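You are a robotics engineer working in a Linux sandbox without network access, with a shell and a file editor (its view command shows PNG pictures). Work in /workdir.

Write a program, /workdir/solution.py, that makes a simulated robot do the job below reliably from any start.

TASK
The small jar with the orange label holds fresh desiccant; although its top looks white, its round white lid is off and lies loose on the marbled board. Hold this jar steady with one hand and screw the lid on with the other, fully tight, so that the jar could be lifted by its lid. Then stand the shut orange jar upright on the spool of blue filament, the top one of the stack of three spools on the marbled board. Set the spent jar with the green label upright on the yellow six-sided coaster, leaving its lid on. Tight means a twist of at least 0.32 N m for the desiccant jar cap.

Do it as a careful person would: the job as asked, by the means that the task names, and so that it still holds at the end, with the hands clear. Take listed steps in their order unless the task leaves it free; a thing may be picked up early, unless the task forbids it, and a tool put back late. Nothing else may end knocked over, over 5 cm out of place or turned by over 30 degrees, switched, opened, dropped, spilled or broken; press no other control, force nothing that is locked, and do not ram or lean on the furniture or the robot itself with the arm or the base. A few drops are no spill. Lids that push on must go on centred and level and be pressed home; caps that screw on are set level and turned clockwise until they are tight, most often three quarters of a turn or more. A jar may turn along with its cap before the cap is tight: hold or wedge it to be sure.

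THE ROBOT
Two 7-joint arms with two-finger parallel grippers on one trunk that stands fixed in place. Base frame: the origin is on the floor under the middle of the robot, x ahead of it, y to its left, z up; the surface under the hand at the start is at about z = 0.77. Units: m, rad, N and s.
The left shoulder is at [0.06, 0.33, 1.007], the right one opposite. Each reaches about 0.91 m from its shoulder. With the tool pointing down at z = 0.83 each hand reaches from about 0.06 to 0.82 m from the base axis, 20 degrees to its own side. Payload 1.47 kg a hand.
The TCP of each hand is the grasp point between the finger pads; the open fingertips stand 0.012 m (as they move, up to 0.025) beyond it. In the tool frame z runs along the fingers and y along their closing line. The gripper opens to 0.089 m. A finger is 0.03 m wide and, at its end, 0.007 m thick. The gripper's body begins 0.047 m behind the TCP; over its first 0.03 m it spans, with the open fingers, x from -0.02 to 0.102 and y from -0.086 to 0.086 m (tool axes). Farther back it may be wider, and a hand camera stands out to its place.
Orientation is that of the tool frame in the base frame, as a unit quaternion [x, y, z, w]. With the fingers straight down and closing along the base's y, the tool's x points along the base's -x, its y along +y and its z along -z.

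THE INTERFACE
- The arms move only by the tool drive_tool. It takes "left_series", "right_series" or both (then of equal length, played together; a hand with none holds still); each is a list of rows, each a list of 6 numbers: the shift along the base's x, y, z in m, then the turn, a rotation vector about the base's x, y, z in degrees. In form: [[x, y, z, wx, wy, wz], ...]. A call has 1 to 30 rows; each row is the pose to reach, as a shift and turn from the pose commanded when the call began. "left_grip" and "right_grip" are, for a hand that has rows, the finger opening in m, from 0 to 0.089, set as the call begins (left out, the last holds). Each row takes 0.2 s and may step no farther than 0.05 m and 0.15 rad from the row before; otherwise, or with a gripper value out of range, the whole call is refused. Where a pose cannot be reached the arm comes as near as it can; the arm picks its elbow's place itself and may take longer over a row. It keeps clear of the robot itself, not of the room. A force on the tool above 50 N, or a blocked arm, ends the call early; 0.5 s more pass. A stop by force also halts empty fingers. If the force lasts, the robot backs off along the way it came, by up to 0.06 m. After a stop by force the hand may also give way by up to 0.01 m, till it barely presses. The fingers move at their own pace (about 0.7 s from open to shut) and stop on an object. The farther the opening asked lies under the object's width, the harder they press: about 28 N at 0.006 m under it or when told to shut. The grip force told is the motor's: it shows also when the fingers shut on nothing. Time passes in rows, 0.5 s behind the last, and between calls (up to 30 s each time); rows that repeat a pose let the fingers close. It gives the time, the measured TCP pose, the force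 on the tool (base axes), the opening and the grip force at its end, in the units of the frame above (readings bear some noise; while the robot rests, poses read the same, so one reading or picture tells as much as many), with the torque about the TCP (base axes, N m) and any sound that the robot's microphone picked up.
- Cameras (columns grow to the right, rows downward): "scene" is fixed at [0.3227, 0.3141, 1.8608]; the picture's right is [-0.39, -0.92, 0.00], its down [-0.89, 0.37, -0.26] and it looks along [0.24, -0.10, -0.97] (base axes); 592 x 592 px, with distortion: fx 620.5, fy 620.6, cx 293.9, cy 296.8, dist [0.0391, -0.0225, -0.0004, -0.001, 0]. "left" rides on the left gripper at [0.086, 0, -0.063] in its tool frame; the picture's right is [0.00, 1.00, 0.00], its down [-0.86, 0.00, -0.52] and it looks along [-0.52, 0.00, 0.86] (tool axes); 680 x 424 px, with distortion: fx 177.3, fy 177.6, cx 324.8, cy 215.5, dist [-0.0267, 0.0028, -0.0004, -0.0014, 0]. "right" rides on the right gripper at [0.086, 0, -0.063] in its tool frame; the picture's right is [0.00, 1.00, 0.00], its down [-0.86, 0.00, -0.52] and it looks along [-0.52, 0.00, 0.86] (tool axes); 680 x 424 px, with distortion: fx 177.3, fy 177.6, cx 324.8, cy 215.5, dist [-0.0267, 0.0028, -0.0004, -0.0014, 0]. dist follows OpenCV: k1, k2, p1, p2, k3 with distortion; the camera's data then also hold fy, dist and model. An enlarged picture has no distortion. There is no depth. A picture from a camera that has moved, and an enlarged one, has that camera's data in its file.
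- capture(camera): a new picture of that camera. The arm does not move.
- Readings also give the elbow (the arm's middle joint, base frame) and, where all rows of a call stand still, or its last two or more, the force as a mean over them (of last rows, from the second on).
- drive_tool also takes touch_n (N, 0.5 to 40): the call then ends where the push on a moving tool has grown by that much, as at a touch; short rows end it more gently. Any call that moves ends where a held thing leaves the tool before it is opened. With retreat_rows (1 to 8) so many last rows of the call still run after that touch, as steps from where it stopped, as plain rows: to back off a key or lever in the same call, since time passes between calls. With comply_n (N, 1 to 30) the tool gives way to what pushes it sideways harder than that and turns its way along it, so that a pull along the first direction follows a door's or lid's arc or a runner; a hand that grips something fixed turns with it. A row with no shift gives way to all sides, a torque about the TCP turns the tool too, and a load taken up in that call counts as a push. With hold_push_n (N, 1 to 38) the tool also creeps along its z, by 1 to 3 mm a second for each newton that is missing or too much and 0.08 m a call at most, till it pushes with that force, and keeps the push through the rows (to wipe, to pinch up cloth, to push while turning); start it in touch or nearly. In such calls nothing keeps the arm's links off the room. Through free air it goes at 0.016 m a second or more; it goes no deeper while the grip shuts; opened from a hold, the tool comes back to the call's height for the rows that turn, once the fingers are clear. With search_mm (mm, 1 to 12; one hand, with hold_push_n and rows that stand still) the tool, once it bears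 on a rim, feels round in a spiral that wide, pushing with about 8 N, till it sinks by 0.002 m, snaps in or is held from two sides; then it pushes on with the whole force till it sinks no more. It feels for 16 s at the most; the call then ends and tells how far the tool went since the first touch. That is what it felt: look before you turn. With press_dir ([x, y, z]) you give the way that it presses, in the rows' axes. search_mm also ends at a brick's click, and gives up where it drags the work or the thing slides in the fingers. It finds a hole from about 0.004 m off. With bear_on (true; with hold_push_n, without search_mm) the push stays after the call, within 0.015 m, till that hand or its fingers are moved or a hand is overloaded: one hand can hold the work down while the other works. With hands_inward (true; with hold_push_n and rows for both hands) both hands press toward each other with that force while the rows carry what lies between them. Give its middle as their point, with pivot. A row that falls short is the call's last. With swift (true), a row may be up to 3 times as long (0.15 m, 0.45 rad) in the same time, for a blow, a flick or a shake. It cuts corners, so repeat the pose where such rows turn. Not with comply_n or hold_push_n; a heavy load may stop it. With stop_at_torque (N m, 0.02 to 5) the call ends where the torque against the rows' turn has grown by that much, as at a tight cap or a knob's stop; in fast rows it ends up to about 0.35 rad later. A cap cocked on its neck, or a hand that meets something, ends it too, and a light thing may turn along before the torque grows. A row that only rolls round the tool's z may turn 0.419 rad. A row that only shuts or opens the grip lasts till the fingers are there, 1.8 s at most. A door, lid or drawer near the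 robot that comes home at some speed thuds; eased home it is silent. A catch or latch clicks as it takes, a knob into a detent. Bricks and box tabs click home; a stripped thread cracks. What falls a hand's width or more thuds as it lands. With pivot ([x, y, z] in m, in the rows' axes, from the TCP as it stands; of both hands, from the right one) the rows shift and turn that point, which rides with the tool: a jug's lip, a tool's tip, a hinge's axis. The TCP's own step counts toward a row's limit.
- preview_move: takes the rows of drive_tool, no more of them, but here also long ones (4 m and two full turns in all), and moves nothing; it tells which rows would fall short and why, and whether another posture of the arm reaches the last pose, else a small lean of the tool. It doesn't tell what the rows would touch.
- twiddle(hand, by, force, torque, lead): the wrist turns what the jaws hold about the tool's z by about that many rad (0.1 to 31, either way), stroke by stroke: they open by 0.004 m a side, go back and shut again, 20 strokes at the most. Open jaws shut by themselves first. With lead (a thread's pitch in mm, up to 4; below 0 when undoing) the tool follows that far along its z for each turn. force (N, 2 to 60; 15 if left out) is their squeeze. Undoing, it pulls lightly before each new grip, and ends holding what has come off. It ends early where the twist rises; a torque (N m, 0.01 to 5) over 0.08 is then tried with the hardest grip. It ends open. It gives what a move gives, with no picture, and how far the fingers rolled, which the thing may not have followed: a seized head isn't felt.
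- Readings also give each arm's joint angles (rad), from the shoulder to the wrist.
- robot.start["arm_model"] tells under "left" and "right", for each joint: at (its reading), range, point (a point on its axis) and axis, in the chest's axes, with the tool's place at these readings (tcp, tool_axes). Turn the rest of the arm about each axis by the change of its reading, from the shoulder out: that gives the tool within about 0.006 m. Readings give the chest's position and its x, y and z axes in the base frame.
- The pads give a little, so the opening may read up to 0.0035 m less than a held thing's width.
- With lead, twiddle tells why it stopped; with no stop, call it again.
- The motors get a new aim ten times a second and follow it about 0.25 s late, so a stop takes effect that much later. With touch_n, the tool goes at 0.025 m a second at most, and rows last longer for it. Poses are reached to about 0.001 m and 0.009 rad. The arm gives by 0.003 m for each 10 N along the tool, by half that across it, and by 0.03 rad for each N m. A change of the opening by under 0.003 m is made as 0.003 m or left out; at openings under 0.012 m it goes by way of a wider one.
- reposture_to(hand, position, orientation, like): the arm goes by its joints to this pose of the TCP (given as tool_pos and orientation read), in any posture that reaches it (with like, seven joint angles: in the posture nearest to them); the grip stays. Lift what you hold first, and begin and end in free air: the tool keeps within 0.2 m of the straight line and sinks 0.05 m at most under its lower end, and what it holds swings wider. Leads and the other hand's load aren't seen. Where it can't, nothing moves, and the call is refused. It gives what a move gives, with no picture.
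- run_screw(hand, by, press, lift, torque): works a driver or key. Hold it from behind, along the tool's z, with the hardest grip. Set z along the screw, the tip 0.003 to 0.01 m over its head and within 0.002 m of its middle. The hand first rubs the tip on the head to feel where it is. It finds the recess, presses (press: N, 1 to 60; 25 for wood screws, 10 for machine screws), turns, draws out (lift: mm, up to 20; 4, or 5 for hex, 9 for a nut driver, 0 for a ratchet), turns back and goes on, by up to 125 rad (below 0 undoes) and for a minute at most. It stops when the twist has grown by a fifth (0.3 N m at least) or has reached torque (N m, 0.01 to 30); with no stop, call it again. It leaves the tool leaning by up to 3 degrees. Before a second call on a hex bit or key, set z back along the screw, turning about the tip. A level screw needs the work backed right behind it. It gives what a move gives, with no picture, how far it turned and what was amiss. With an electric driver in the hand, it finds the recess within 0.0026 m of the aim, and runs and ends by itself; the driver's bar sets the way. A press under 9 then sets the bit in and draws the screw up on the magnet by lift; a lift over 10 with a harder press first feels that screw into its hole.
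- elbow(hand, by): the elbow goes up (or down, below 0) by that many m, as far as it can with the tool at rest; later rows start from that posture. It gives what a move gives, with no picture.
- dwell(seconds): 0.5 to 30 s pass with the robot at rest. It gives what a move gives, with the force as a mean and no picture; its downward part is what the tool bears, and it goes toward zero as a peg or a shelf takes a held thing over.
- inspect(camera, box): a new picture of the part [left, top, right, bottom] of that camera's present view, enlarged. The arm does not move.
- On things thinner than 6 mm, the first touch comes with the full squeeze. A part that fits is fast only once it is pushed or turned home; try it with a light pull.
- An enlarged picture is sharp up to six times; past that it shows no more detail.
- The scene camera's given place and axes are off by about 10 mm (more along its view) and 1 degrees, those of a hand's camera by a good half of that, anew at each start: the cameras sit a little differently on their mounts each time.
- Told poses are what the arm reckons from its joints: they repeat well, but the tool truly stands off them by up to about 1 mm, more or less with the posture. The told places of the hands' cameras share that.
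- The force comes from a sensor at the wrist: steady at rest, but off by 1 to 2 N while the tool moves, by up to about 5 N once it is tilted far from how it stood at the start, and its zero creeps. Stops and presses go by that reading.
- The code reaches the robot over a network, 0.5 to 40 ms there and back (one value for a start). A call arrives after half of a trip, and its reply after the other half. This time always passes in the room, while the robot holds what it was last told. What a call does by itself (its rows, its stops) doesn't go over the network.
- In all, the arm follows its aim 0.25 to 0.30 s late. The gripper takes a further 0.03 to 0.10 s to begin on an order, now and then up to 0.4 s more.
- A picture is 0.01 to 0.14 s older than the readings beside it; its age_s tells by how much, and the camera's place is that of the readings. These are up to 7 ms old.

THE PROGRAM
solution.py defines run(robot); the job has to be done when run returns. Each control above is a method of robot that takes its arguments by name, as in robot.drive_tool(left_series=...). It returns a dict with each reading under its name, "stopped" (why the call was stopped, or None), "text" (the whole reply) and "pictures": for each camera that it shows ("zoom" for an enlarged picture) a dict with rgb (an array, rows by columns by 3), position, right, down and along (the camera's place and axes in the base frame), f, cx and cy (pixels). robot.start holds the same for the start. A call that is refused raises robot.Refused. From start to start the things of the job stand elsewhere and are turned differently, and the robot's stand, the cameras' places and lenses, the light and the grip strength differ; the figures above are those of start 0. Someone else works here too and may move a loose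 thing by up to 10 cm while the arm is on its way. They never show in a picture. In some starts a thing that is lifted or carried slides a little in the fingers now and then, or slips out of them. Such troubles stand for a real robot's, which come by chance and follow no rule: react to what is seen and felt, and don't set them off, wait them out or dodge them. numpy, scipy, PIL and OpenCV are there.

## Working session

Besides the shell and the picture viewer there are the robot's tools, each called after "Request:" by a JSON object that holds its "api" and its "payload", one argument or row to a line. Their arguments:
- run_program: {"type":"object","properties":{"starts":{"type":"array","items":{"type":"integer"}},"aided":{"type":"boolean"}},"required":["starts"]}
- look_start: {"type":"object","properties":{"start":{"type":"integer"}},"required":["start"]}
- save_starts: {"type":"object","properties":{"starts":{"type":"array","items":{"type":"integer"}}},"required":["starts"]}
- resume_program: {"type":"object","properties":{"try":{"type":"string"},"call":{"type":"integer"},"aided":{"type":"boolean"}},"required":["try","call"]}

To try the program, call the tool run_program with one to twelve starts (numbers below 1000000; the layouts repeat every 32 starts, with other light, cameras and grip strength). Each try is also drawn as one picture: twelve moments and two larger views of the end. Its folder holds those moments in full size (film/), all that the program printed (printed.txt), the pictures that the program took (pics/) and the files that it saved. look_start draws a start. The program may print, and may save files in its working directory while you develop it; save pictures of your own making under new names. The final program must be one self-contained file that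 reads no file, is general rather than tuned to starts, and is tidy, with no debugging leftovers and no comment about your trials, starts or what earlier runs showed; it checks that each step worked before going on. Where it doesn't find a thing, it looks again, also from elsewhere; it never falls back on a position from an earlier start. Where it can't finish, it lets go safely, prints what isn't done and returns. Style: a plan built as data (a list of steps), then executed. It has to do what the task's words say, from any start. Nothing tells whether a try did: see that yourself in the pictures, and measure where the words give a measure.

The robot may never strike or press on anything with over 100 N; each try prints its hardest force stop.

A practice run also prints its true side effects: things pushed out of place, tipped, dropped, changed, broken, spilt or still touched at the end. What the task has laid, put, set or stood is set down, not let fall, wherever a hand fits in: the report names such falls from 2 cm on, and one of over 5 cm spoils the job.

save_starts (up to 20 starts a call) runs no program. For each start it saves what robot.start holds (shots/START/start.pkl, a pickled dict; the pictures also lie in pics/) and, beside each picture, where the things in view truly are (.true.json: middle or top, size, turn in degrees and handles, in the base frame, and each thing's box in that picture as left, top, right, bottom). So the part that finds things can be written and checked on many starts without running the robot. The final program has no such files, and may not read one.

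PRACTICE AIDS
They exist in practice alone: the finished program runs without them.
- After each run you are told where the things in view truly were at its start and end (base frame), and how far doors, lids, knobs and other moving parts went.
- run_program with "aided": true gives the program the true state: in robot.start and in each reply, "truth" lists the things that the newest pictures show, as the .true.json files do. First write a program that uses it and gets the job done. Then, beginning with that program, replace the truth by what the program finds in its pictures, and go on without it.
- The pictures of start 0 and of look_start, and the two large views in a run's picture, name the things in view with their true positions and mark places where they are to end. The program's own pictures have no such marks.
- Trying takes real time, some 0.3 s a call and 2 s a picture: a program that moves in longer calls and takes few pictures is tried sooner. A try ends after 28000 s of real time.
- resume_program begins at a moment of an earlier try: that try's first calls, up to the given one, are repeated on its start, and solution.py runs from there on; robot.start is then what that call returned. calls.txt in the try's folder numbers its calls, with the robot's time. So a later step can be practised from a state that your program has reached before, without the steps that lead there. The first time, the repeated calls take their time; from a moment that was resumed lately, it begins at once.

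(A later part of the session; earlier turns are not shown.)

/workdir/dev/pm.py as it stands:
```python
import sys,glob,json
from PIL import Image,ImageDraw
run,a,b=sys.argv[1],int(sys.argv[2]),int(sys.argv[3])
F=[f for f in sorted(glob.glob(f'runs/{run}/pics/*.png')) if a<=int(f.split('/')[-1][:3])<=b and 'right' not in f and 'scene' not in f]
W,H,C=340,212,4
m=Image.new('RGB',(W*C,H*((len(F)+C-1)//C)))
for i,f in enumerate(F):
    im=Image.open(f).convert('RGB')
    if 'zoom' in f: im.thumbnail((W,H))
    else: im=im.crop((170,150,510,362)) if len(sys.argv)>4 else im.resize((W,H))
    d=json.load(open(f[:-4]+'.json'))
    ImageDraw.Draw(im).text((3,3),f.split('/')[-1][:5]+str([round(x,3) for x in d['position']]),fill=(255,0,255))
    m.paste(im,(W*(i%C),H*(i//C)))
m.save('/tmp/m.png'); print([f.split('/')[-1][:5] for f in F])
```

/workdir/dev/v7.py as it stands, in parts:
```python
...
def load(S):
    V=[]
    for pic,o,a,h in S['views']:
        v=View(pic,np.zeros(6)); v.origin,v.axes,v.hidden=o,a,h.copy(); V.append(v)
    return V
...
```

View /tmp/m70.png

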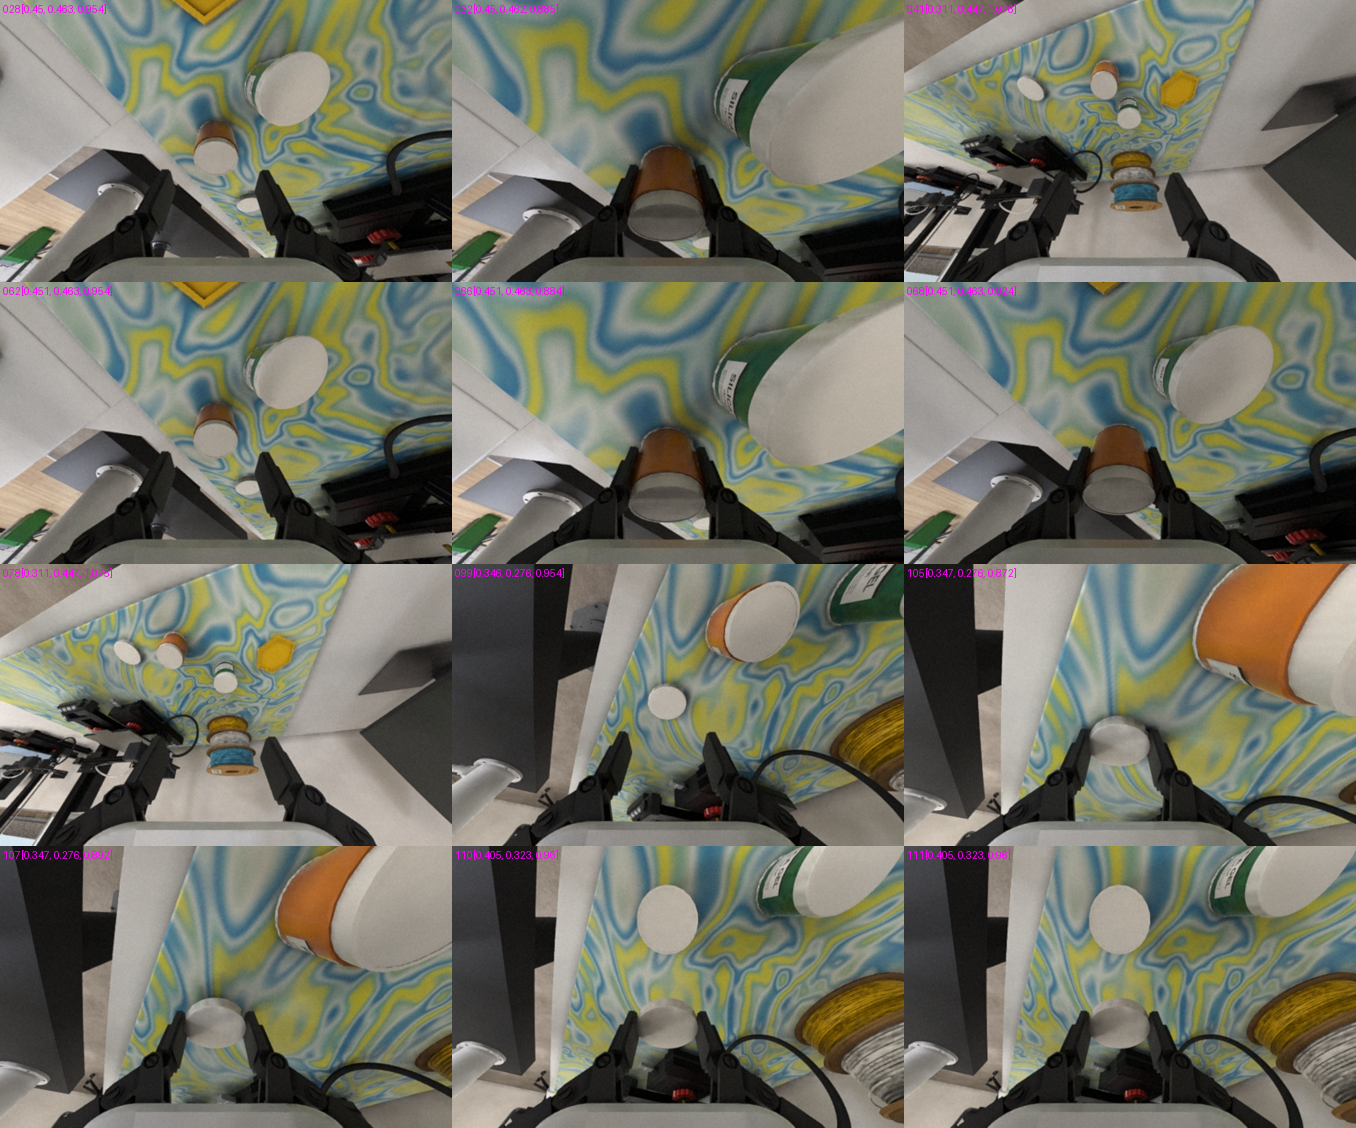

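```bash
cd /workdir && cat > solution.py <<'E'
def run(robot):
    r = robot.start
    print(r['text'][:900])
    for k in range(6):
        r = robot.drive_tool(left_series=[[0,0,0,0,0,0]])
        print(r['left_gripper_width'], r['left_finger_force'], r['left_wrist_force'], r['left_tool_pos'], r['stopped'])
    r = robot.capture(camera='left')
E
```

```text
(no output)
```

Request:
{"api": "resume_program", "payload": {
  "try": "032_start70",
  "call": 28
}}

```text
start 70: the program ran to its end; ended at 51 s after 7 calls; force stops 0; side effects: gel is still touched; picture: runs/033_start70/film.png
truly, at the start (base frame, m): desiccant jar middle [0.407, 0.388, 0.815], turned 23.0 degrees; filament spool middle [0.815, 0.382, 0.951], turned -10.0 degrees; desiccant jar middle [0.5, 0.42, 0.815], turned -90.0 degrees; hexagon coaster middle [0.486, 0.549, 0.789], turned -151.0 degrees; first filament printer head middle [0.646, 0.07, 0.945], slid to 0.0 (shut 0.0, open 0.235); desiccant jar cap middle [0.5, 0.42, 0.842], turned -90.0 degrees; memory stick middle [0.523, 0.03, 0.812], turned 90.0 degrees; first filament printer home button middle [0.494, -0.105, 0.821], slid to -0.0 (shut 0.0, open 0.003); first filament printer feed tube middle [0.697, -0.025, 0.977]
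truly, at the end (base frame, m): desiccant jar middle [0.408, 0.387, 0.815], turned 25.0 degrees; filament spool middle [0.815, 0.382, 0.951], turned -10.0 degrees; desiccant jar middle [0.5, 0.42, 0.815], turned -90.0 degrees; hexagon coaster middle [0.486, 0.549, 0.789], turned -151.0 degrees; desiccant jar cap middle [0.5, 0.42, 0.842], turned -90.0 degrees; desiccant jar cap middle [0.39, 0.2, 0.792], turned -90.0 degrees; first filament printer heat button middle [0.494, -0.131, 0.821], slid to -0.0 (shut 0.0, open 0.003); first filament printer feed button middle [0.494, -0.156, 0.821], slid to -0.0 (shut 0.0, open 0.003); memory stick middle [0.523, 0.03, 0.812], turned 90.0 degrees; first filament printer print button middle [0.494, -0.182, 0.821], slid to -0.0 (shut 0.0, open 0.003); first filament printer stop button middle [0.494, -0.207, 0.821], slid to -0.0 (shut 0.0, open 0.003); first filament printer file button middle [0.52, -0.21, 0.836], slid to -0.0 (shut 0.0, open 0.003); first filament printer wiring loom middle [0.678, 0.222, 0.857]; next key middle [0.18, 0.629, 0.791], slid to -0.0 (shut 0.0, open 0.003); first filament printer first levelling wheel middle [0.62, 0.035, 0.853], turned to 0.0 degrees (shut -90.0, open 90.0); first filament printer head middle [0.646, 0.07, 0.945], slid to 0.0 (shut 0.0, open 0.235)
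truly, parts that move: first filament printer head slides from 0 (shut) to 235 (open) mm: 0 at the start, 0 to 0 on the way, 0 at the end; first filament printer home button slides from 0 (shut) to 3 (open) mm: -0 at the start, -0 to -0 on the way, -0 at the end; first filament printer heat button slides from 0 (shut) to 3 (open) mm: -0 at the start, -0 to -0 on the way, -0 at the end; first filament printer feed button slides from 0 (shut) to 3 (open) mm: -0 at the start, -0 to -0 on the way, -0 at the end; first filament printer print button slides from 0 (shut) to 3 (open) mm: -0 at the start, -0 to -0 on the way, -0 at the end; first filament printer stop button slides from 0 (shut) to 3 (open) mm: -0 at the start, -0 to -0 on the way, -0 at the end; first filament printer file button slides from 0 (shut) to 3 (open) mm: -0 at the start, -0 to -0 on the way, -0 at the end; first filament printer first levelling wheel turns from -90 (shut) to 90 (open) degrees: 0 at the start, 0 to 0 on the way, 0 at the end
t: 46.4
left_tool_pos: [0.4081, 0.3873, 0.8614]
left_orientation: [0.865, 0.501, 0.003, 0.002]
left_wrist_force: [-0.2, -0.4, 0.7]
left_ft_torque: [0.03, -0.02, -0.01]
left_gripper_width: 0.0483
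left_finger_force: 22.3
left_joint angles: [-0.106, -0.232, -0.058, 2.618, -0.017, 0.747, 0.899]
left_elbow: [0.0442, 0.3309, 1.3041]
right_tool_pos: [0.3201, -0.0301, 1.0]
right_orientation: [0.579, 0.578, 0.407, -0.405]
right_wrist_force: [-0.4, -2.3, 0.8]
right_ft_torque: [0.01, -0.01, -0.06]
right_gripper_width: 0.089
right_finger_force: 0.1
right_joint angles: [0.55, -0.513, -0.133, 2.784, 1.518, 0.977, -2.196]
right_elbow: [-0.02, -0.387, 1.2879]
left joints allow a turn about the tool's z of: [4.712, -2.269]
chest position: [0.0001, -0.0001, 1.0069]
chest axes: [[1.0, 0.0, 0.0], [0.0, 1.0, 0.0], [0.0, 0.0, 1.0]]
0.0483 27.6 [-0.2, -0.2, 0.0] [0.408, 0.3873, 0.8614] None
0.0483 27.9 [-0.1, 0.1, -0.2] [0.408, 0.3873, 0.8614] None
0.0483 27.5 [-0.2, 0.0, 0.0] [0.408, 0.3873, 0.8614] None
0.0483 27.1 [-0.3, 0.2, -0.2] [0.408, 0.3873, 0.8614] None
0.0483 27.6 [-0.4, 0.0, -0.3] [0.408, 0.3873, 0.8614] None
0.0483 28.0 [0.0, 0.0, 0.0] [0.4081, 0.3873, 0.8614] None
```

Request:
{"api": "resume_program", "payload": {
  "try": "032_start70",
  "call": 59
}}

```text
start 70: the program ran to its end; ended at 95 s after 7 calls; force stops 0; side effects: gel is still touched; picture: runs/034_start70/film.png
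truly, at the start (base frame, m): desiccant jar middle [0.407, 0.388, 0.815], turned 23.0 degrees; filament spool middle [0.815, 0.382, 0.951], turned -10.0 degrees; desiccant jar middle [0.5, 0.42, 0.815], turned -90.0 degrees; hexagon coaster middle [0.486, 0.549, 0.789], turned -151.0 degrees; first filament printer head middle [0.646, 0.07, 0.945], slid to 0.0 (shut 0.0, open 0.235); desiccant jar cap middle [0.5, 0.42, 0.842], turned -90.0 degrees; memory stick middle [0.523, 0.03, 0.812], turned 90.0 degrees; first filament printer home button middle [0.494, -0.105, 0.821], slid to -0.0 (shut 0.0, open 0.003); first filament printer feed tube middle [0.697, -0.025, 0.977]
truly, at the end (base frame, m): desiccant jar middle [0.41, 0.329, 0.855], turned 28.0 degrees; filament spool middle [0.815, 0.382, 0.951], turned -10.0 degrees; desiccant jar middle [0.5, 0.42, 0.815], turned -90.0 degrees; hexagon coaster middle [0.486, 0.549, 0.789], turned -151.0 degrees; desiccant jar cap middle [0.5, 0.42, 0.842], turned -90.0 degrees; desiccant jar cap middle [0.39, 0.2, 0.792], turned -90.0 degrees; first filament printer heat button middle [0.494, -0.131, 0.821], slid to -0.0 (shut 0.0, open 0.003); first filament printer feed button middle [0.494, -0.156, 0.821], slid to -0.0 (shut 0.0, open 0.003); memory stick middle [0.523, 0.03, 0.812], turned 90.0 degrees; first filament printer wiring loom middle [0.678, 0.222, 0.857]; first filament printer print button middle [0.494, -0.182, 0.821], slid to -0.0 (shut 0.0, open 0.003); first filament printer stop button middle [0.494, -0.207, 0.821], slid to -0.0 (shut 0.0, open 0.003); first filament printer file button middle [0.52, -0.21, 0.836], slid to -0.0 (shut 0.0, open 0.003); first filament printer first levelling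 wheel middle [0.62, 0.035, 0.853], turned to 0.0 degrees (shut -90.0, open 90.0); first filament printer head middle [0.646, 0.07, 0.945], slid to 0.0 (shut 0.0, open 0.235); first filament printer second levelling wheel middle [0.62, -0.141, 0.853], turned to 0.0 degrees (shut -90.0, open 90.0)
truly, parts that move: first filament printer head slides from 0 (shut) to 235 (open) mm: 0 at the start, 0 to 0 on the way, 0 at the end; first filament printer home button slides from 0 (shut) to 3 (open) mm: -0 at the start, -0 to -0 on the way, -0 at the end; first filament printer heat button slides from 0 (shut) to 3 (open) mm: -0 at the start, -0 to -0 on the way, -0 at the end; first filament printer feed button slides from 0 (shut) to 3 (open) mm: -0 at the start, -0 to -0 on the way, -0 at the end; first filament printer print button slides from 0 (shut) to 3 (open) mm: -0 at the start, -0 to -0 on the way, -0 at the end; first filament printer stop button slides from 0 (shut) to 3 (open) mm: -0 at the start, -0 to -0 on the way, -0 at the end; first filament printer file button slides from 0 (shut) to 3 (open) mm: -0 at the start, -0 to -0 on the way, -0 at the end; next key slides from 0 (shut) to 3 (open) mm: -0 at the start, -0 to -0 on the way, -0 at the end
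t: 90.6
left_tool_pos: [0.4108, 0.3298, 0.861]
left_orientation: [0.866, 0.499, -0.001, 0.0]
left_wrist_force: [-0.1, -0.2, -0.9]
left_ft_torque: [0.04, -0.01, -0.01]
left_gripper_width: 0.056
left_finger_force: 27.9
left_joint angles: [0.026, -0.232, -0.028, 2.618, -0.007, 0.756, 1.051]
left_elbow: [0.0442, 0.3319, 1.3041]
right_tool_pos: [0.3201, -0.0302, 1.0]
right_orientation: [0.579, 0.579, 0.407, -0.406]
right_wrist_force: [-0.1, -2.1, 0.2]
right_ft_torque: [0.08, -0.01, -0.02]
right_gripper_width: 0.089
right_finger_force: 0.1
right_joint angles: [0.55, -0.513, -0.133, 2.784, 1.518, 0.977, -2.196]
right_elbow: [-0.021, -0.387, 1.2879]
left joints allow a turn about the tool's z of: [4.887, -2.094]
chest position: [0.0001, -0.0001, 1.0069]
chest axes: [[1.0, 0.0, 0.0], [0.0, 1.0, 0.0], [0.0, 0.0, 1.0]]
0.056 27.9 [-0.3, 0.0, -1.1] [0.4107, 0.3301, 0.861] None
0.056 28.1 [0.0, -0.1, -1.0] [0.4107, 0.3301, 0.861] None
0.056 27.9 [0.0, -0.1, -0.8] [0.4107, 0.3301, 0.861] None
0.056 27.6 [0.0, -0.1, -1.0] [0.4107, 0.3301, 0.861] None
0.056 27.8 [0.3, -0.2, -1.2] [0.4107, 0.3301, 0.861] None
0.056 26.9 [0.1, 0.1, -0.7] [0.4107, 0.3301, 0.861] None
```

```bash
cd /workdir && ls runs/034_start70 runs/034_start70/pics runs/032_start70/film; head -70 runs/034_start70/calls.txt | tr '\n' ';'; echo; cat runs/032_start70/printed.txt; cat runs/032_start70/pics/068_left.json; python3 - <<'E'
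from PIL import Image
import glob
F=sorted(glob.glob('/workdir/runs/032_start70/film/*'))
print(F)
E
```

```text
runs/032_start70/film:
00_0s.png
01_19s.png
02_49s.png
03_67s.png
04_92s.png
05_112s.png
06_131s.png
07_155s.png
08_184s.png
09_216s.png
10_254s.png
11_293s.png

runs/034_start70:
calls.txt
film
film.png
pics
printed.txt
solution.py

runs/034_start70/pics:
081_left.json
081_left.png
1 2.5 s reposture_to;2 3.8 s reposture_to;3 4.8 s drive_tool;4 4.8 s preview_move;5 6.4 s drive_tool;6 6.4 s capture;7 9.6 s drive_tool;8 9.6 s capture;9 12.8 s drive_tool;10 12.8 s capture;11 15.0 s drive_tool;12 15.1 s capture;13 18.9 s drive_tool;14 18.9 s capture;15 21.3 s drive_tool;16 21.3 s capture;17 35.0 s preview_move;18 35.1 s preview_move;19 38.3 s drive_tool;20 38.3 s capture;21 38.4 s inspect;22 38.4 s preview_move;23 39.8 s drive_tool;24 39.8 s capture;25 43.4 s drive_tool;26 44.6 s drive_tool;27 44.6 s capture;28 46.4 s drive_tool;29 47.4 s drive_tool;30 48.8 s drive_tool;31 50.3 s drive_tool;32 50.4 s preview_move;33 54.3 s drive_tool;34 54.4 s capture;35 57.6 s drive_tool;36 57.6 s capture;37 60.8 s drive_tool;38 60.8 s capture;39 63.0 s drive_tool;40 63.0 s capture;41 66.8 s drive_tool;42 66.9 s capture;43 69.2 s drive_tool;44 69.3 s capture;45 77.7 s preview_move;46 77.7 s preview_move;47 80.9 s drive_tool;48 80.9 s capture;49 81.0 s inspect;50 81.1 s preview_move;51 82.5 s drive_tool;52 82.5 s capture;53 86.1 s drive_tool;54 87.2 s drive_tool;55 87.3 s capture;56 89.1 s drive_tool;57 89.1 s capture;58 89.2 s preview_move;59 90.6 s drive_tool;60 91.4 s drive_tool;61 92.1 s drive_tool;62 92.9 s drive_tool;63 93.7 s drive_tool;64 94.4 s drive_tool;65 95.2 s drive_tool;66 95.2 s capture;
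stand the orange jar where both hands can work: the orange jar is not in the hand
stand the orange jar where both hands can work: the orange jar is not in the hand
the lid is tight after 264 degrees, at 0.50 N m
all done
{"position": [0.4513, 0.4625, 0.9239], "right": [0.8664, -0.4995, -0.0001], "down": [-0.4275, -0.7417, 0.5169], "along": [-0.2582, -0.4477, -0.8561], "f": 177.3, "cx": 324.8, "cy": 215.5, "fy": 177.6, "dist": [-0.0267, 0.0028, -0.0004, -0.0014, 0], "model": "radial", "age_s": 0.027}['/workdir/runs/032_start70/film/00_0s.png', '/workdir/runs/032_start70/film/01_19s.png', '/workdir/runs/032_start70/film/02_49s.png', '/workdir/runs/032_start70/film/03_67s.png', '/workdir/runs/032_start70/film/04_92s.png', '/workdir/runs/032_start70/film/05_112s.png', '/workdir/runs/032_start70/film/06_131s.png', '/workdir/runs/032_start70/film/07_155s.png', '/workdir/runs/032_start70/film/08_184s.png', '/workdir/runs/032_start70/film/09_216s.png', '/workdir/runs/032_start70/film/10_254s.png', '/workdir/runs/032_start70/film/11_293s.png']
```

```bash
cd /workdir && cp final_032.py solution.py && cat > dev/pn.py <<'E'
import sys,json,glob
from PIL import Image,ImageDraw
run=sys.argv[1]; names=sys.argv[2:]
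W,H,C=452,282,3
m=Image.new('RGB',(W*C,H*((len(names)+C-1)//C)))
for i,n in enumerate(names):
    f=glob.glob(f'runs/{run}/pics/{int(n):03d}_*.png')[0]
    im=Image.open(f).convert('RGB').resize((W,H))
    d=json.load(open(f[:-4]+'.json'))
    ImageDraw.Draw(im).text((3,3),n+str([round(x,3) for x in d['position']]),fill=(255,0,255))
    m.paste(im,(W*(i%C),H*(i//C)))
m.save('/tmp/m.png')
E
cat > dev/pl.py <<'E'
import sys,json,glob
for f in sorted(glob.glob(f'runs/{sys.argv[1]}/pics/*.json')):
    n=f.split('/')[-1][:-5]
    if int(n[:3])>=int(sys.argv[2]) and 'left' in n: print(n[:3],[round(x,2) for x in json.load(open(f))['position']],end='; ')
print()
E
python3 dev/pl.py 032_start63 150; echo; python3 dev/pl.py 032_start69 160; echo;  python3 dev/pl.py 032_start71 180; echo; python3 dev/pl.py 032_start61 50 | cut -c1-900
```

```text
150 [0.37, 0.39, 0.86]; 158 [0.31, 0.45, 1.07]; 160 [0.46, 0.58, 1.1]; 163 [0.56, 0.42, 1.1]; 165 [0.75, 0.43, 1.25]; 167 [0.43, 0.4, 1.05]; 169 [0.37, 0.3, 1.09]; 174 [0.42, 0.27, 0.96]; 178 [0.39, 0.37, 0.89]; 181 [0.39, 0.37, 0.82]; 184 [0.39, 0.37, 0.86]; 191 [0.31, 0.45, 1.07]; 193 [0.46, 0.58, 1.1]; 196 [0.56, 0.42, 1.1]; 198 [0.75, 0.43, 1.25]; 200 [0.43, 0.4, 1.04]; 202 [0.37, 0.3, 1.09]; 207 [0.51, 0.33, 0.96]; 211 [0.48, 0.41, 0.95]; 214 [0.48, 0.41, 0.88]; 216 [0.48, 0.41, 0.92]; 219 [0.44, 0.37, 0.92]; 222 [0.44, 0.37, 0.88]; 225 [0.44, 0.37, 0.95]; 229 [0.47, 0.29, 0.96]; 233 [0.43, 0.39, 0.89]; 236 [0.43, 0.39, 0.82]; 238 [0.43, 0.39, 0.86]; 241 [0.44, 0.42, 0.88]; 243 [0.54, 0.43, 0.9]; 245 [0.54, 0.43, 1.06]; 247 [0.68, 0.41, 1.06]; 248 [0.68, 0.41, 1.06]; 250 [0.68, 0.41, 1.02]; 253 [0.68, 0.41, 1.09]; 259 [0.5, 0.42, 0.96]; 263 [0.47, 0.5, 0.95]; 266 [0.47, 0.5, 0.88]; 268 [0.47, 0.5, 0.92]; 271 [0.35, 0.51, 0.92]; 272 [0.35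, 0.51, 0.92]; 274 [0.33, 0.58, 0.92]; 275 [0.33, 0.58, 0.92]; 278 [0.33, 0.58, 0.89]; 283 [0.36, 0.5, 0.96]; 288 [0.31, 0.45, 1.08]; 290 [0.46, 0.58, 1.1]; 292 [0.56, 0.41, 1.1]; 295 [0.75, 0.43, 1.25]; 297 [0.43, 0.4, 1.05]; 299 [0.37, 0.3, 1.09]; 302 [0.47, 0.38, 1.09]; 304 [0.44, 0.58, 1.09]; 306 [0.36, 0.59, 1.07]; 

163 [0.47, 0.5, 0.88]; 165 [0.47, 0.5, 0.92]; 168 [0.47, 0.59, 0.92]; 178 [0.31, 0.45, 1.08]; 180 [0.46, 0.58, 1.1]; 183 [0.57, 0.41, 1.1]; 185 [0.75, 0.43, 1.25]; 187 [0.43, 0.4, 1.05]; 189 [0.37, 0.3, 1.09]; 194 [0.5, 0.42, 0.96]; 198 [0.47, 0.5, 0.96]; 201 [0.47, 0.5, 0.89]; 203 [0.47, 0.5, 0.93]; 207 [0.47, 0.6, 0.92]; 208 [0.47, 0.6, 0.92]; 210 [0.44, 0.66, 0.92]; 211 [0.44, 0.66, 0.92]; 213 [0.44, 0.66, 0.89]; 218 [0.47, 0.58, 0.96]; 224 [0.31, 0.45, 1.08]; 226 [0.46, 0.58, 1.1]; 228 [0.57, 0.41, 1.1]; 230 [0.75, 0.43, 1.25]; 233 [0.43, 0.4, 1.05]; 235 [0.38, 0.3, 1.09]; 

180 [0.45, 0.47, 0.96]; 184 [0.42, 0.55, 0.95]; 187 [0.42, 0.55, 0.88]; 189 [0.42, 0.55, 0.92]; 193 [0.43, 0.63, 0.92]; 203 [0.31, 0.45, 1.08]; 205 [0.46, 0.58, 1.1]; 207 [0.56, 0.41, 1.1]; 209 [0.75, 0.43, 1.25]; 212 [0.43, 0.4, 1.05]; 214 [0.37, 0.3, 1.09]; 219 [0.45, 0.47, 0.96]; 223 [0.42, 0.55, 0.95]; 226 [0.42, 0.55, 0.88]; 228 [0.42, 0.55, 0.93]; 231 [0.43, 0.64, 0.92]; 232 [0.43, 0.64, 0.92]; 234 [0.41, 0.7, 0.92]; 235 [0.41, 0.7, 0.92]; 238 [0.41, 0.7, 0.89]; 243 [0.44, 0.62, 0.96]; 248 [0.31, 0.45, 1.08]; 250 [0.46, 0.58, 1.1]; 253 [0.56, 0.42, 1.1]; 255 [0.75, 0.43, 1.25]; 257 [0.43, 0.4, 1.05]; 259 [0.37, 0.3, 1.09]; 

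052 [0.32, 0.39, 0.93]; 058 [0.33, 0.4, 0.93]; 064 [0.32, 0.39, 0.93]; 070 [0.32, 0.4, 0.93]; 077 [0.33, 0.39, 0.93]; 083 [0.32, 0.4, 0.93]; 097 [0.31, 0.45, 1.08]; 099 [0.46, 0.58, 1.1]; 102 [0.57, 0.42, 1.1]; 104 [0.75, 0.43, 1.25]; 107 [0.43, 0.4, 1.05]; 109 [0.37, 0.3, 1.09]; 114 [0.39, 0.2, 0.96]; 118 [0.36, 0.28, 0.95]; 122 [0.36, 0.28, 0.88]; 124 [0.36, 0.28, 0.92]; 127 [0.4, 0.33, 0.92]; 130 [0.4, 0.33, 0.88]; 133 [0.4, 0.33, 0.95]; 136 [0.43, 0.25, 0.96]; 141 [0.45, 0.36, 1.01]; 145 [0.45, 0.36, 1.01]; 149 [0.45, 0.36, 1.01]; 193 [0.43, 0.25, 0.96]; 198 [0.44, 0.25, 0.96]; 202 [0.4, 0.35, 0.89]; 206 [0.4, 0.35, 0.82]; 208 [0.4, 0.35, 0.86]; 210 [0.54, 0.43, 0.9]; 212 [0.54, 0.44, 1.06]; 214 [0.69, 0.41, 1.06]; 215 [0.69, 0.41, 1.06]; 218 [0.69, 0.41, 1.02]; 221 [0.68, 0.41, 1.09]; 226 [0.5, 0.42, 0.96]; 230 [0.47, 0.5, 0.95]; 234 [0.47, 0.5, 0.88]; 236 [0.47, 0.5, 0.92]; 239 [0.
```

```bash
cd /workdir && python3 dev/pn.py 032_start63 148 150 158 178 181 184 191 193 202 2>&1 | tail -1; ls runs/032_start63/pics | grep -E '^1[34].*png' | tr '\n' ' '; cp /tmp/m.png /tmp/m63.png; sed -n 128,172p runs/032_start63/calls.txt | tr '\n' ';'
```

```text
135_left.png 136_zoom.png 140_left.png 141_zoom.png 144_left.png 148_left.png 128 154.8 s drive_tool;129 154.8 s capture;130 156.3 s drive_tool;131 157.3 s drive_tool;132 158.8 s drive_tool;133 160.3 s drive_tool;134 160.3 s preview_move;135 162.8 s drive_tool;136 162.8 s capture;137 166.0 s drive_tool;138 166.0 s capture;139 169.1 s drive_tool;140 169.1 s capture;141 171.3 s drive_tool;142 171.3 s capture;143 175.0 s drive_tool;144 175.0 s capture;145 177.4 s drive_tool;146 177.4 s capture;147 184.6 s preview_move;148 184.6 s preview_move;149 186.3 s drive_tool;150 186.3 s capture;151 186.4 s inspect;152 186.4 s preview_move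;153 188.1 s drive_tool;154 188.1 s capture;155 191.9 s drive_tool;156 192.8 s drive_tool;157 192.8 s capture;158 194.6 s drive_tool;159 194.6 s capture;160 196.4 s drive_tool;161 197.3 s drive_tool;162 198.4 s drive_tool;163 199.9 s drive_tool;164 200.0 s preview_move;165 201.5 s drive_tool;166 201.5 s capture;167 204.6 s drive_tool;168 204.6 s capture;169 207.8 s drive_tool;170 207.8 s capture;171 209.9 s drive_tool;172 209.9 s capture;
```

View /tmp/m63.png

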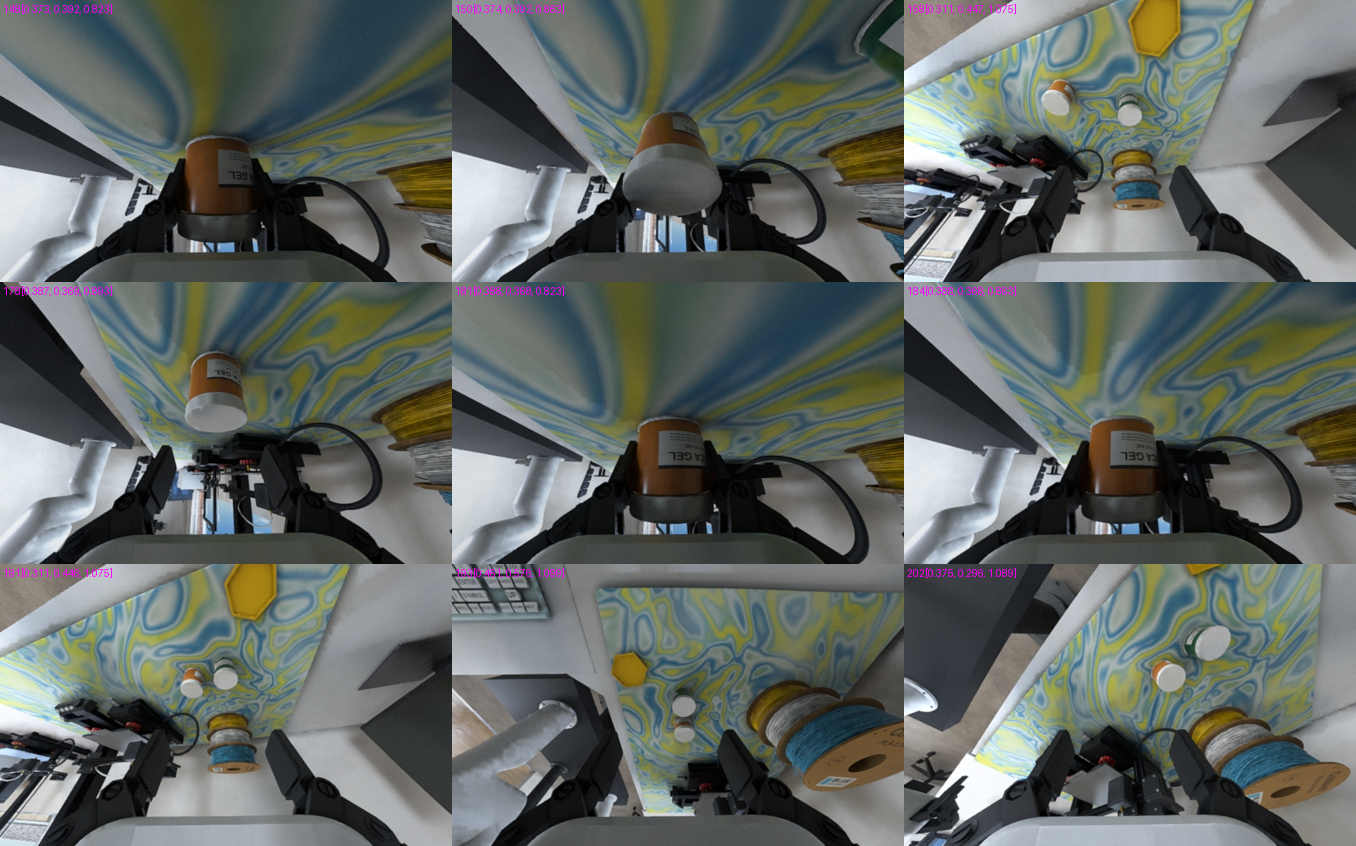

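```bash
cd /workdir && python3 dev/pn.py 032_start69 163 165 168 178 201 207 && cp /tmp/m.png /tmp/a.png && python3 dev/pn.py 032_start71 187 189 193 203 226 231 && python3 -c "
from PIL import Image
a,b=Image.open('/tmp/a.png'),Image.open('/tmp/m.png')
m=Image.new('RGB',(a.width,a.height*2)); m.paste(a,(0,0)); m.paste(b,(0,a.height)); m.save('/tmp/m.png')"
```

```text
(no output)
```

View /tmp/m.png

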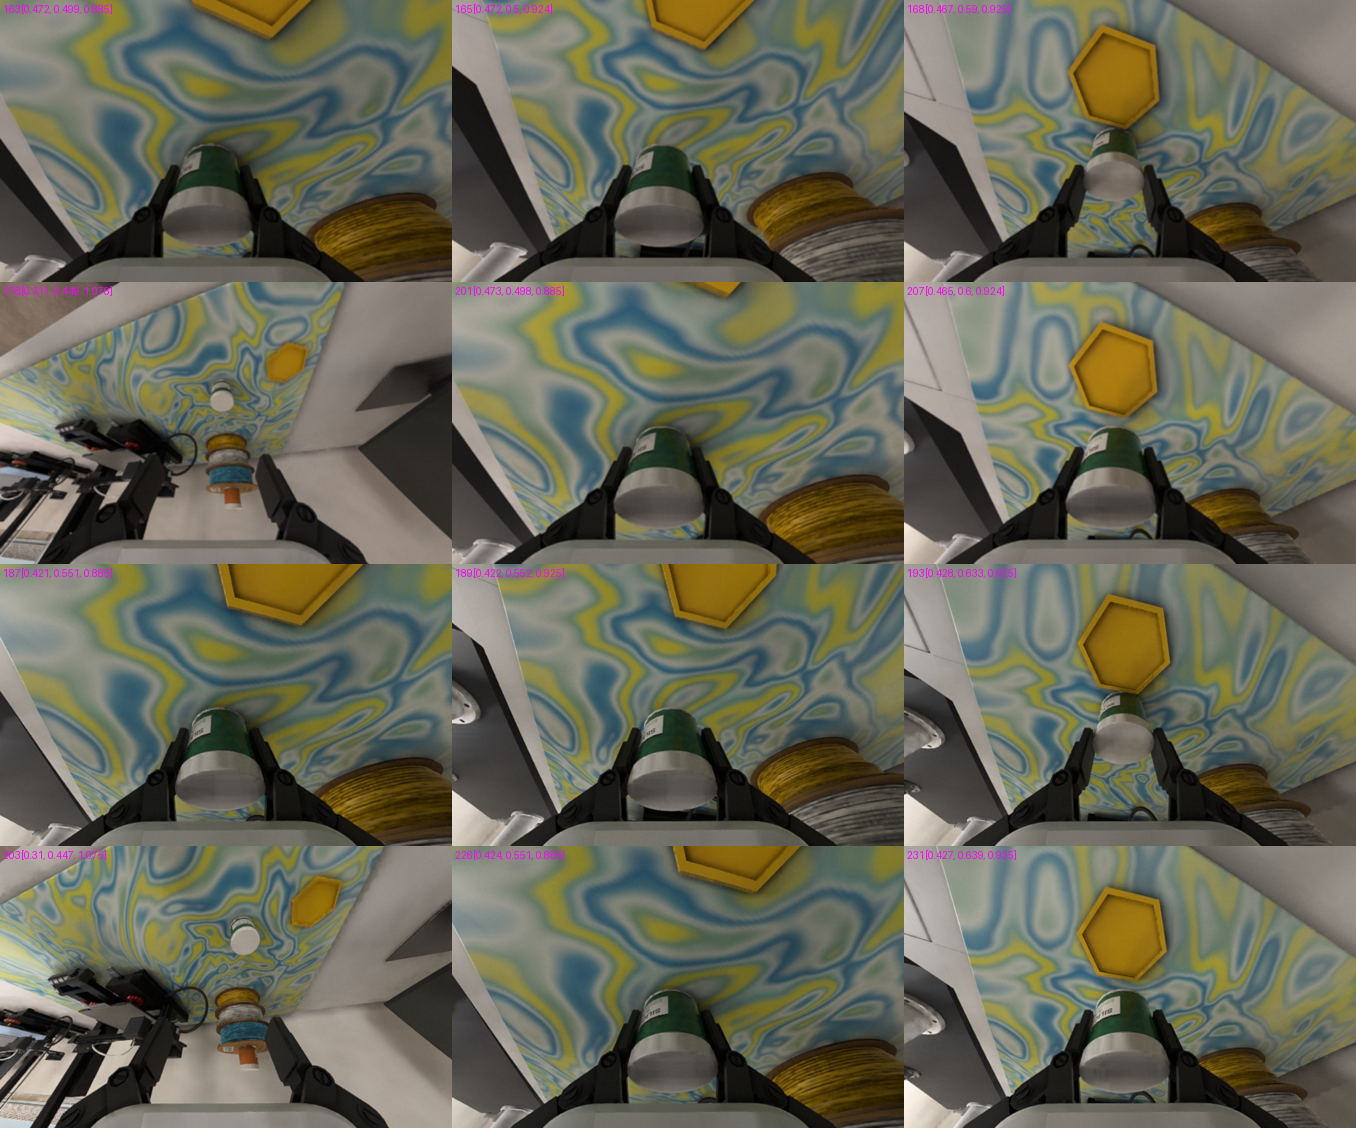

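```bash
cd /workdir && ls runs/032_start61/pics | grep -E '^(0[2-9]|1[0-3]).*png' | tr '\n' ' '; sed -n 17,85p runs/032_start61/calls.txt | tr '\n' ';'; python3 dev/pm.py 032_start61 28 85 crop; cp /tmp/m.png /tmp/a.png;  python3 dev/pm.py 032_start61 118 137 crop; python3 -c "
from PIL import Image
a,b=Image.open('/tmp/a.png'),Image.open('/tmp/m.png')
m=Image.new('RGB',(a.width,a.height+b.height)); m.paste(a,(0,0)); m.paste(b,(0,a.height)); m.save('/tmp/m.png')"; cat dev/seat.py | head -40
```

```text
024_left.png 025_zoom.png 028_left.png 034_left.png 036_left.png 040_left.png 041_left.png 042_zoom.png 046_left.png 052_left.png 058_left.png 064_left.png 070_left.png 077_left.png 083_left.png 097_left.png 099_left.png 102_left.png 104_left.png 107_left.png 109_left.png 114_left.png 115_zoom.png 118_left.png 122_left.png 124_left.png 127_left.png 130_left.png 133_left.png 136_left.png 137_zoom.png 17 33.0 s preview_move;18 33.0 s preview_move;19 34.8 s drive_tool;20 34.8 s capture;21 34.8 s inspect;22 34.9 s preview_move;23 36.2 s drive_tool;24 36.2 s capture;25 37.4 s drive_tool;26 41.3 s drive_tool;27 42.3 s drive_tool;28 43.2 s drive_tool;29 43.2 s capture;30 44.6 s drive_tool;31 44.6 s capture;32 44.7 s preview_move;33 46.4 s drive_tool;34 46.4 s capture;35 46.5 s capture;36 46.5 s inspect;37 48.3 s drive_tool;38 49.2 s drive_tool;39 50.5 s drive_tool;40 50.5 s capture;41 53.1 s drive_tool;42 54.0 s drive_tool;43 55.0 s drive_tool;44 56.5 s drive_tool;45 56.5 s capture;46 59.1 s drive_tool;47 60.1 s drive_tool;48 61.0 s drive_tool;49 62.5 s drive_tool;50 62.5 s capture;51 65.1 s drive_tool;52 66.1 s drive_tool;53 67.0 s drive_tool;54 68.6 s drive_tool;55 68.6 s capture;56 71.2 s drive_tool;57 72.2 s drive_tool;58 73.2 s drive_tool;59 74.8 s drive_tool;60 74.8 s capture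;61 77.3 s drive_tool;62 78.3 s drive_tool;63 79.2 s drive_tool;64 80.2 s drive_tool;65 81.7 s drive_tool;66 81.7 s capture;67 84.3 s drive_tool;68 85.3 s drive_tool;69 86.2 s drive_tool;70 87.8 s drive_tool;71 87.8 s capture;72 90.4 s drive_tool;73 91.8 s drive_tool;74 94.2 s drive_tool;75 95.4 s drive_tool;76 96.7 s drive_tool;77 97.7 s drive_tool;78 99.0 s drive_tool;79 100.6 s drive_tool;80 100.6 s preview_move;81 102.7 s drive_tool;82 102.7 s capture;83 105.9 s drive_tool;84 105.9 s capture;85 109.0 s drive_tool;['028_l', '034_l', '036_l', '040_l', '041_l', '042_z', '046_l', '052_l', '058_l', '064_l', '070_l', '077_l', '083_l']
['118_l', '122_l', '124_l', '127_l', '130_l', '133_l', '136_l', '137_z']
import sys,re,glob
import numpy as np
for f in sorted(sum([glob.glob(f'runs/{p}_*/log.txt') for p in sys.argv[1:]],[])):
    L=open(f).read().split('\n')
    num=lambda s:np.array([float(x) for x in re.findall(r'-?\d+\.\d*',s)])
    try:
        i=next(k for k,l in enumerate(L) if l.startswith('> take lid'))
        lid=num([l for l in L[:i] if l.startswith('  disc')][-1]); z0=num([l for l in L[:i] if 'touch_n' in l][-1].split(' l ')[1])[2]
        j=next(k for k in range(i,len(L)) if L[k].startswith('> let_go'))
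        jar=num([l for l in L[:j] if l.startswith('  disc')][-1]); t=num([l for l in L[:j] if 'touch_n' in l][-1].split(' l ')[1])[:3]
        jh=num([l for l in L[:j] if l.startswith('< measure')][-1])[0]; hd=num([l for l in L[:j] if l.startswith('> measure lid')][-1]+'.')[0]
        after=num(next(l for l in L[j:] if l.startswith('  disc'))); h=num(next(l for l in L[j:] if l.startswith('< lid_height')))[0]
        off=np.round((lid[:2]-[0.39,0.2])/0.05)*0.05; err=lid[:2]-[0.39,0.2]-off; c=np.array([-np.sin(np.radians(hd)),np.cos(np.radians(hd))])
        print(f[5:-8].ljust(12),'hd %4d'%hd,'liderr',(1000*err).round(1),'close %.1f'%(1000*err@c),'touch %.1f'%(1000*(t[2]-z0+0.018)),'jar %.1f lid %.1f'%(1000*jh,1000*h),'shift',(1000*(after-jar)[:2]).round(1),'end',[round(1000*num(l)[0],1) for l in L[j:] if l.startswith('< lid_height')][1:])
    except (StopIteration,IndexError) as e: print(f,'-')
```

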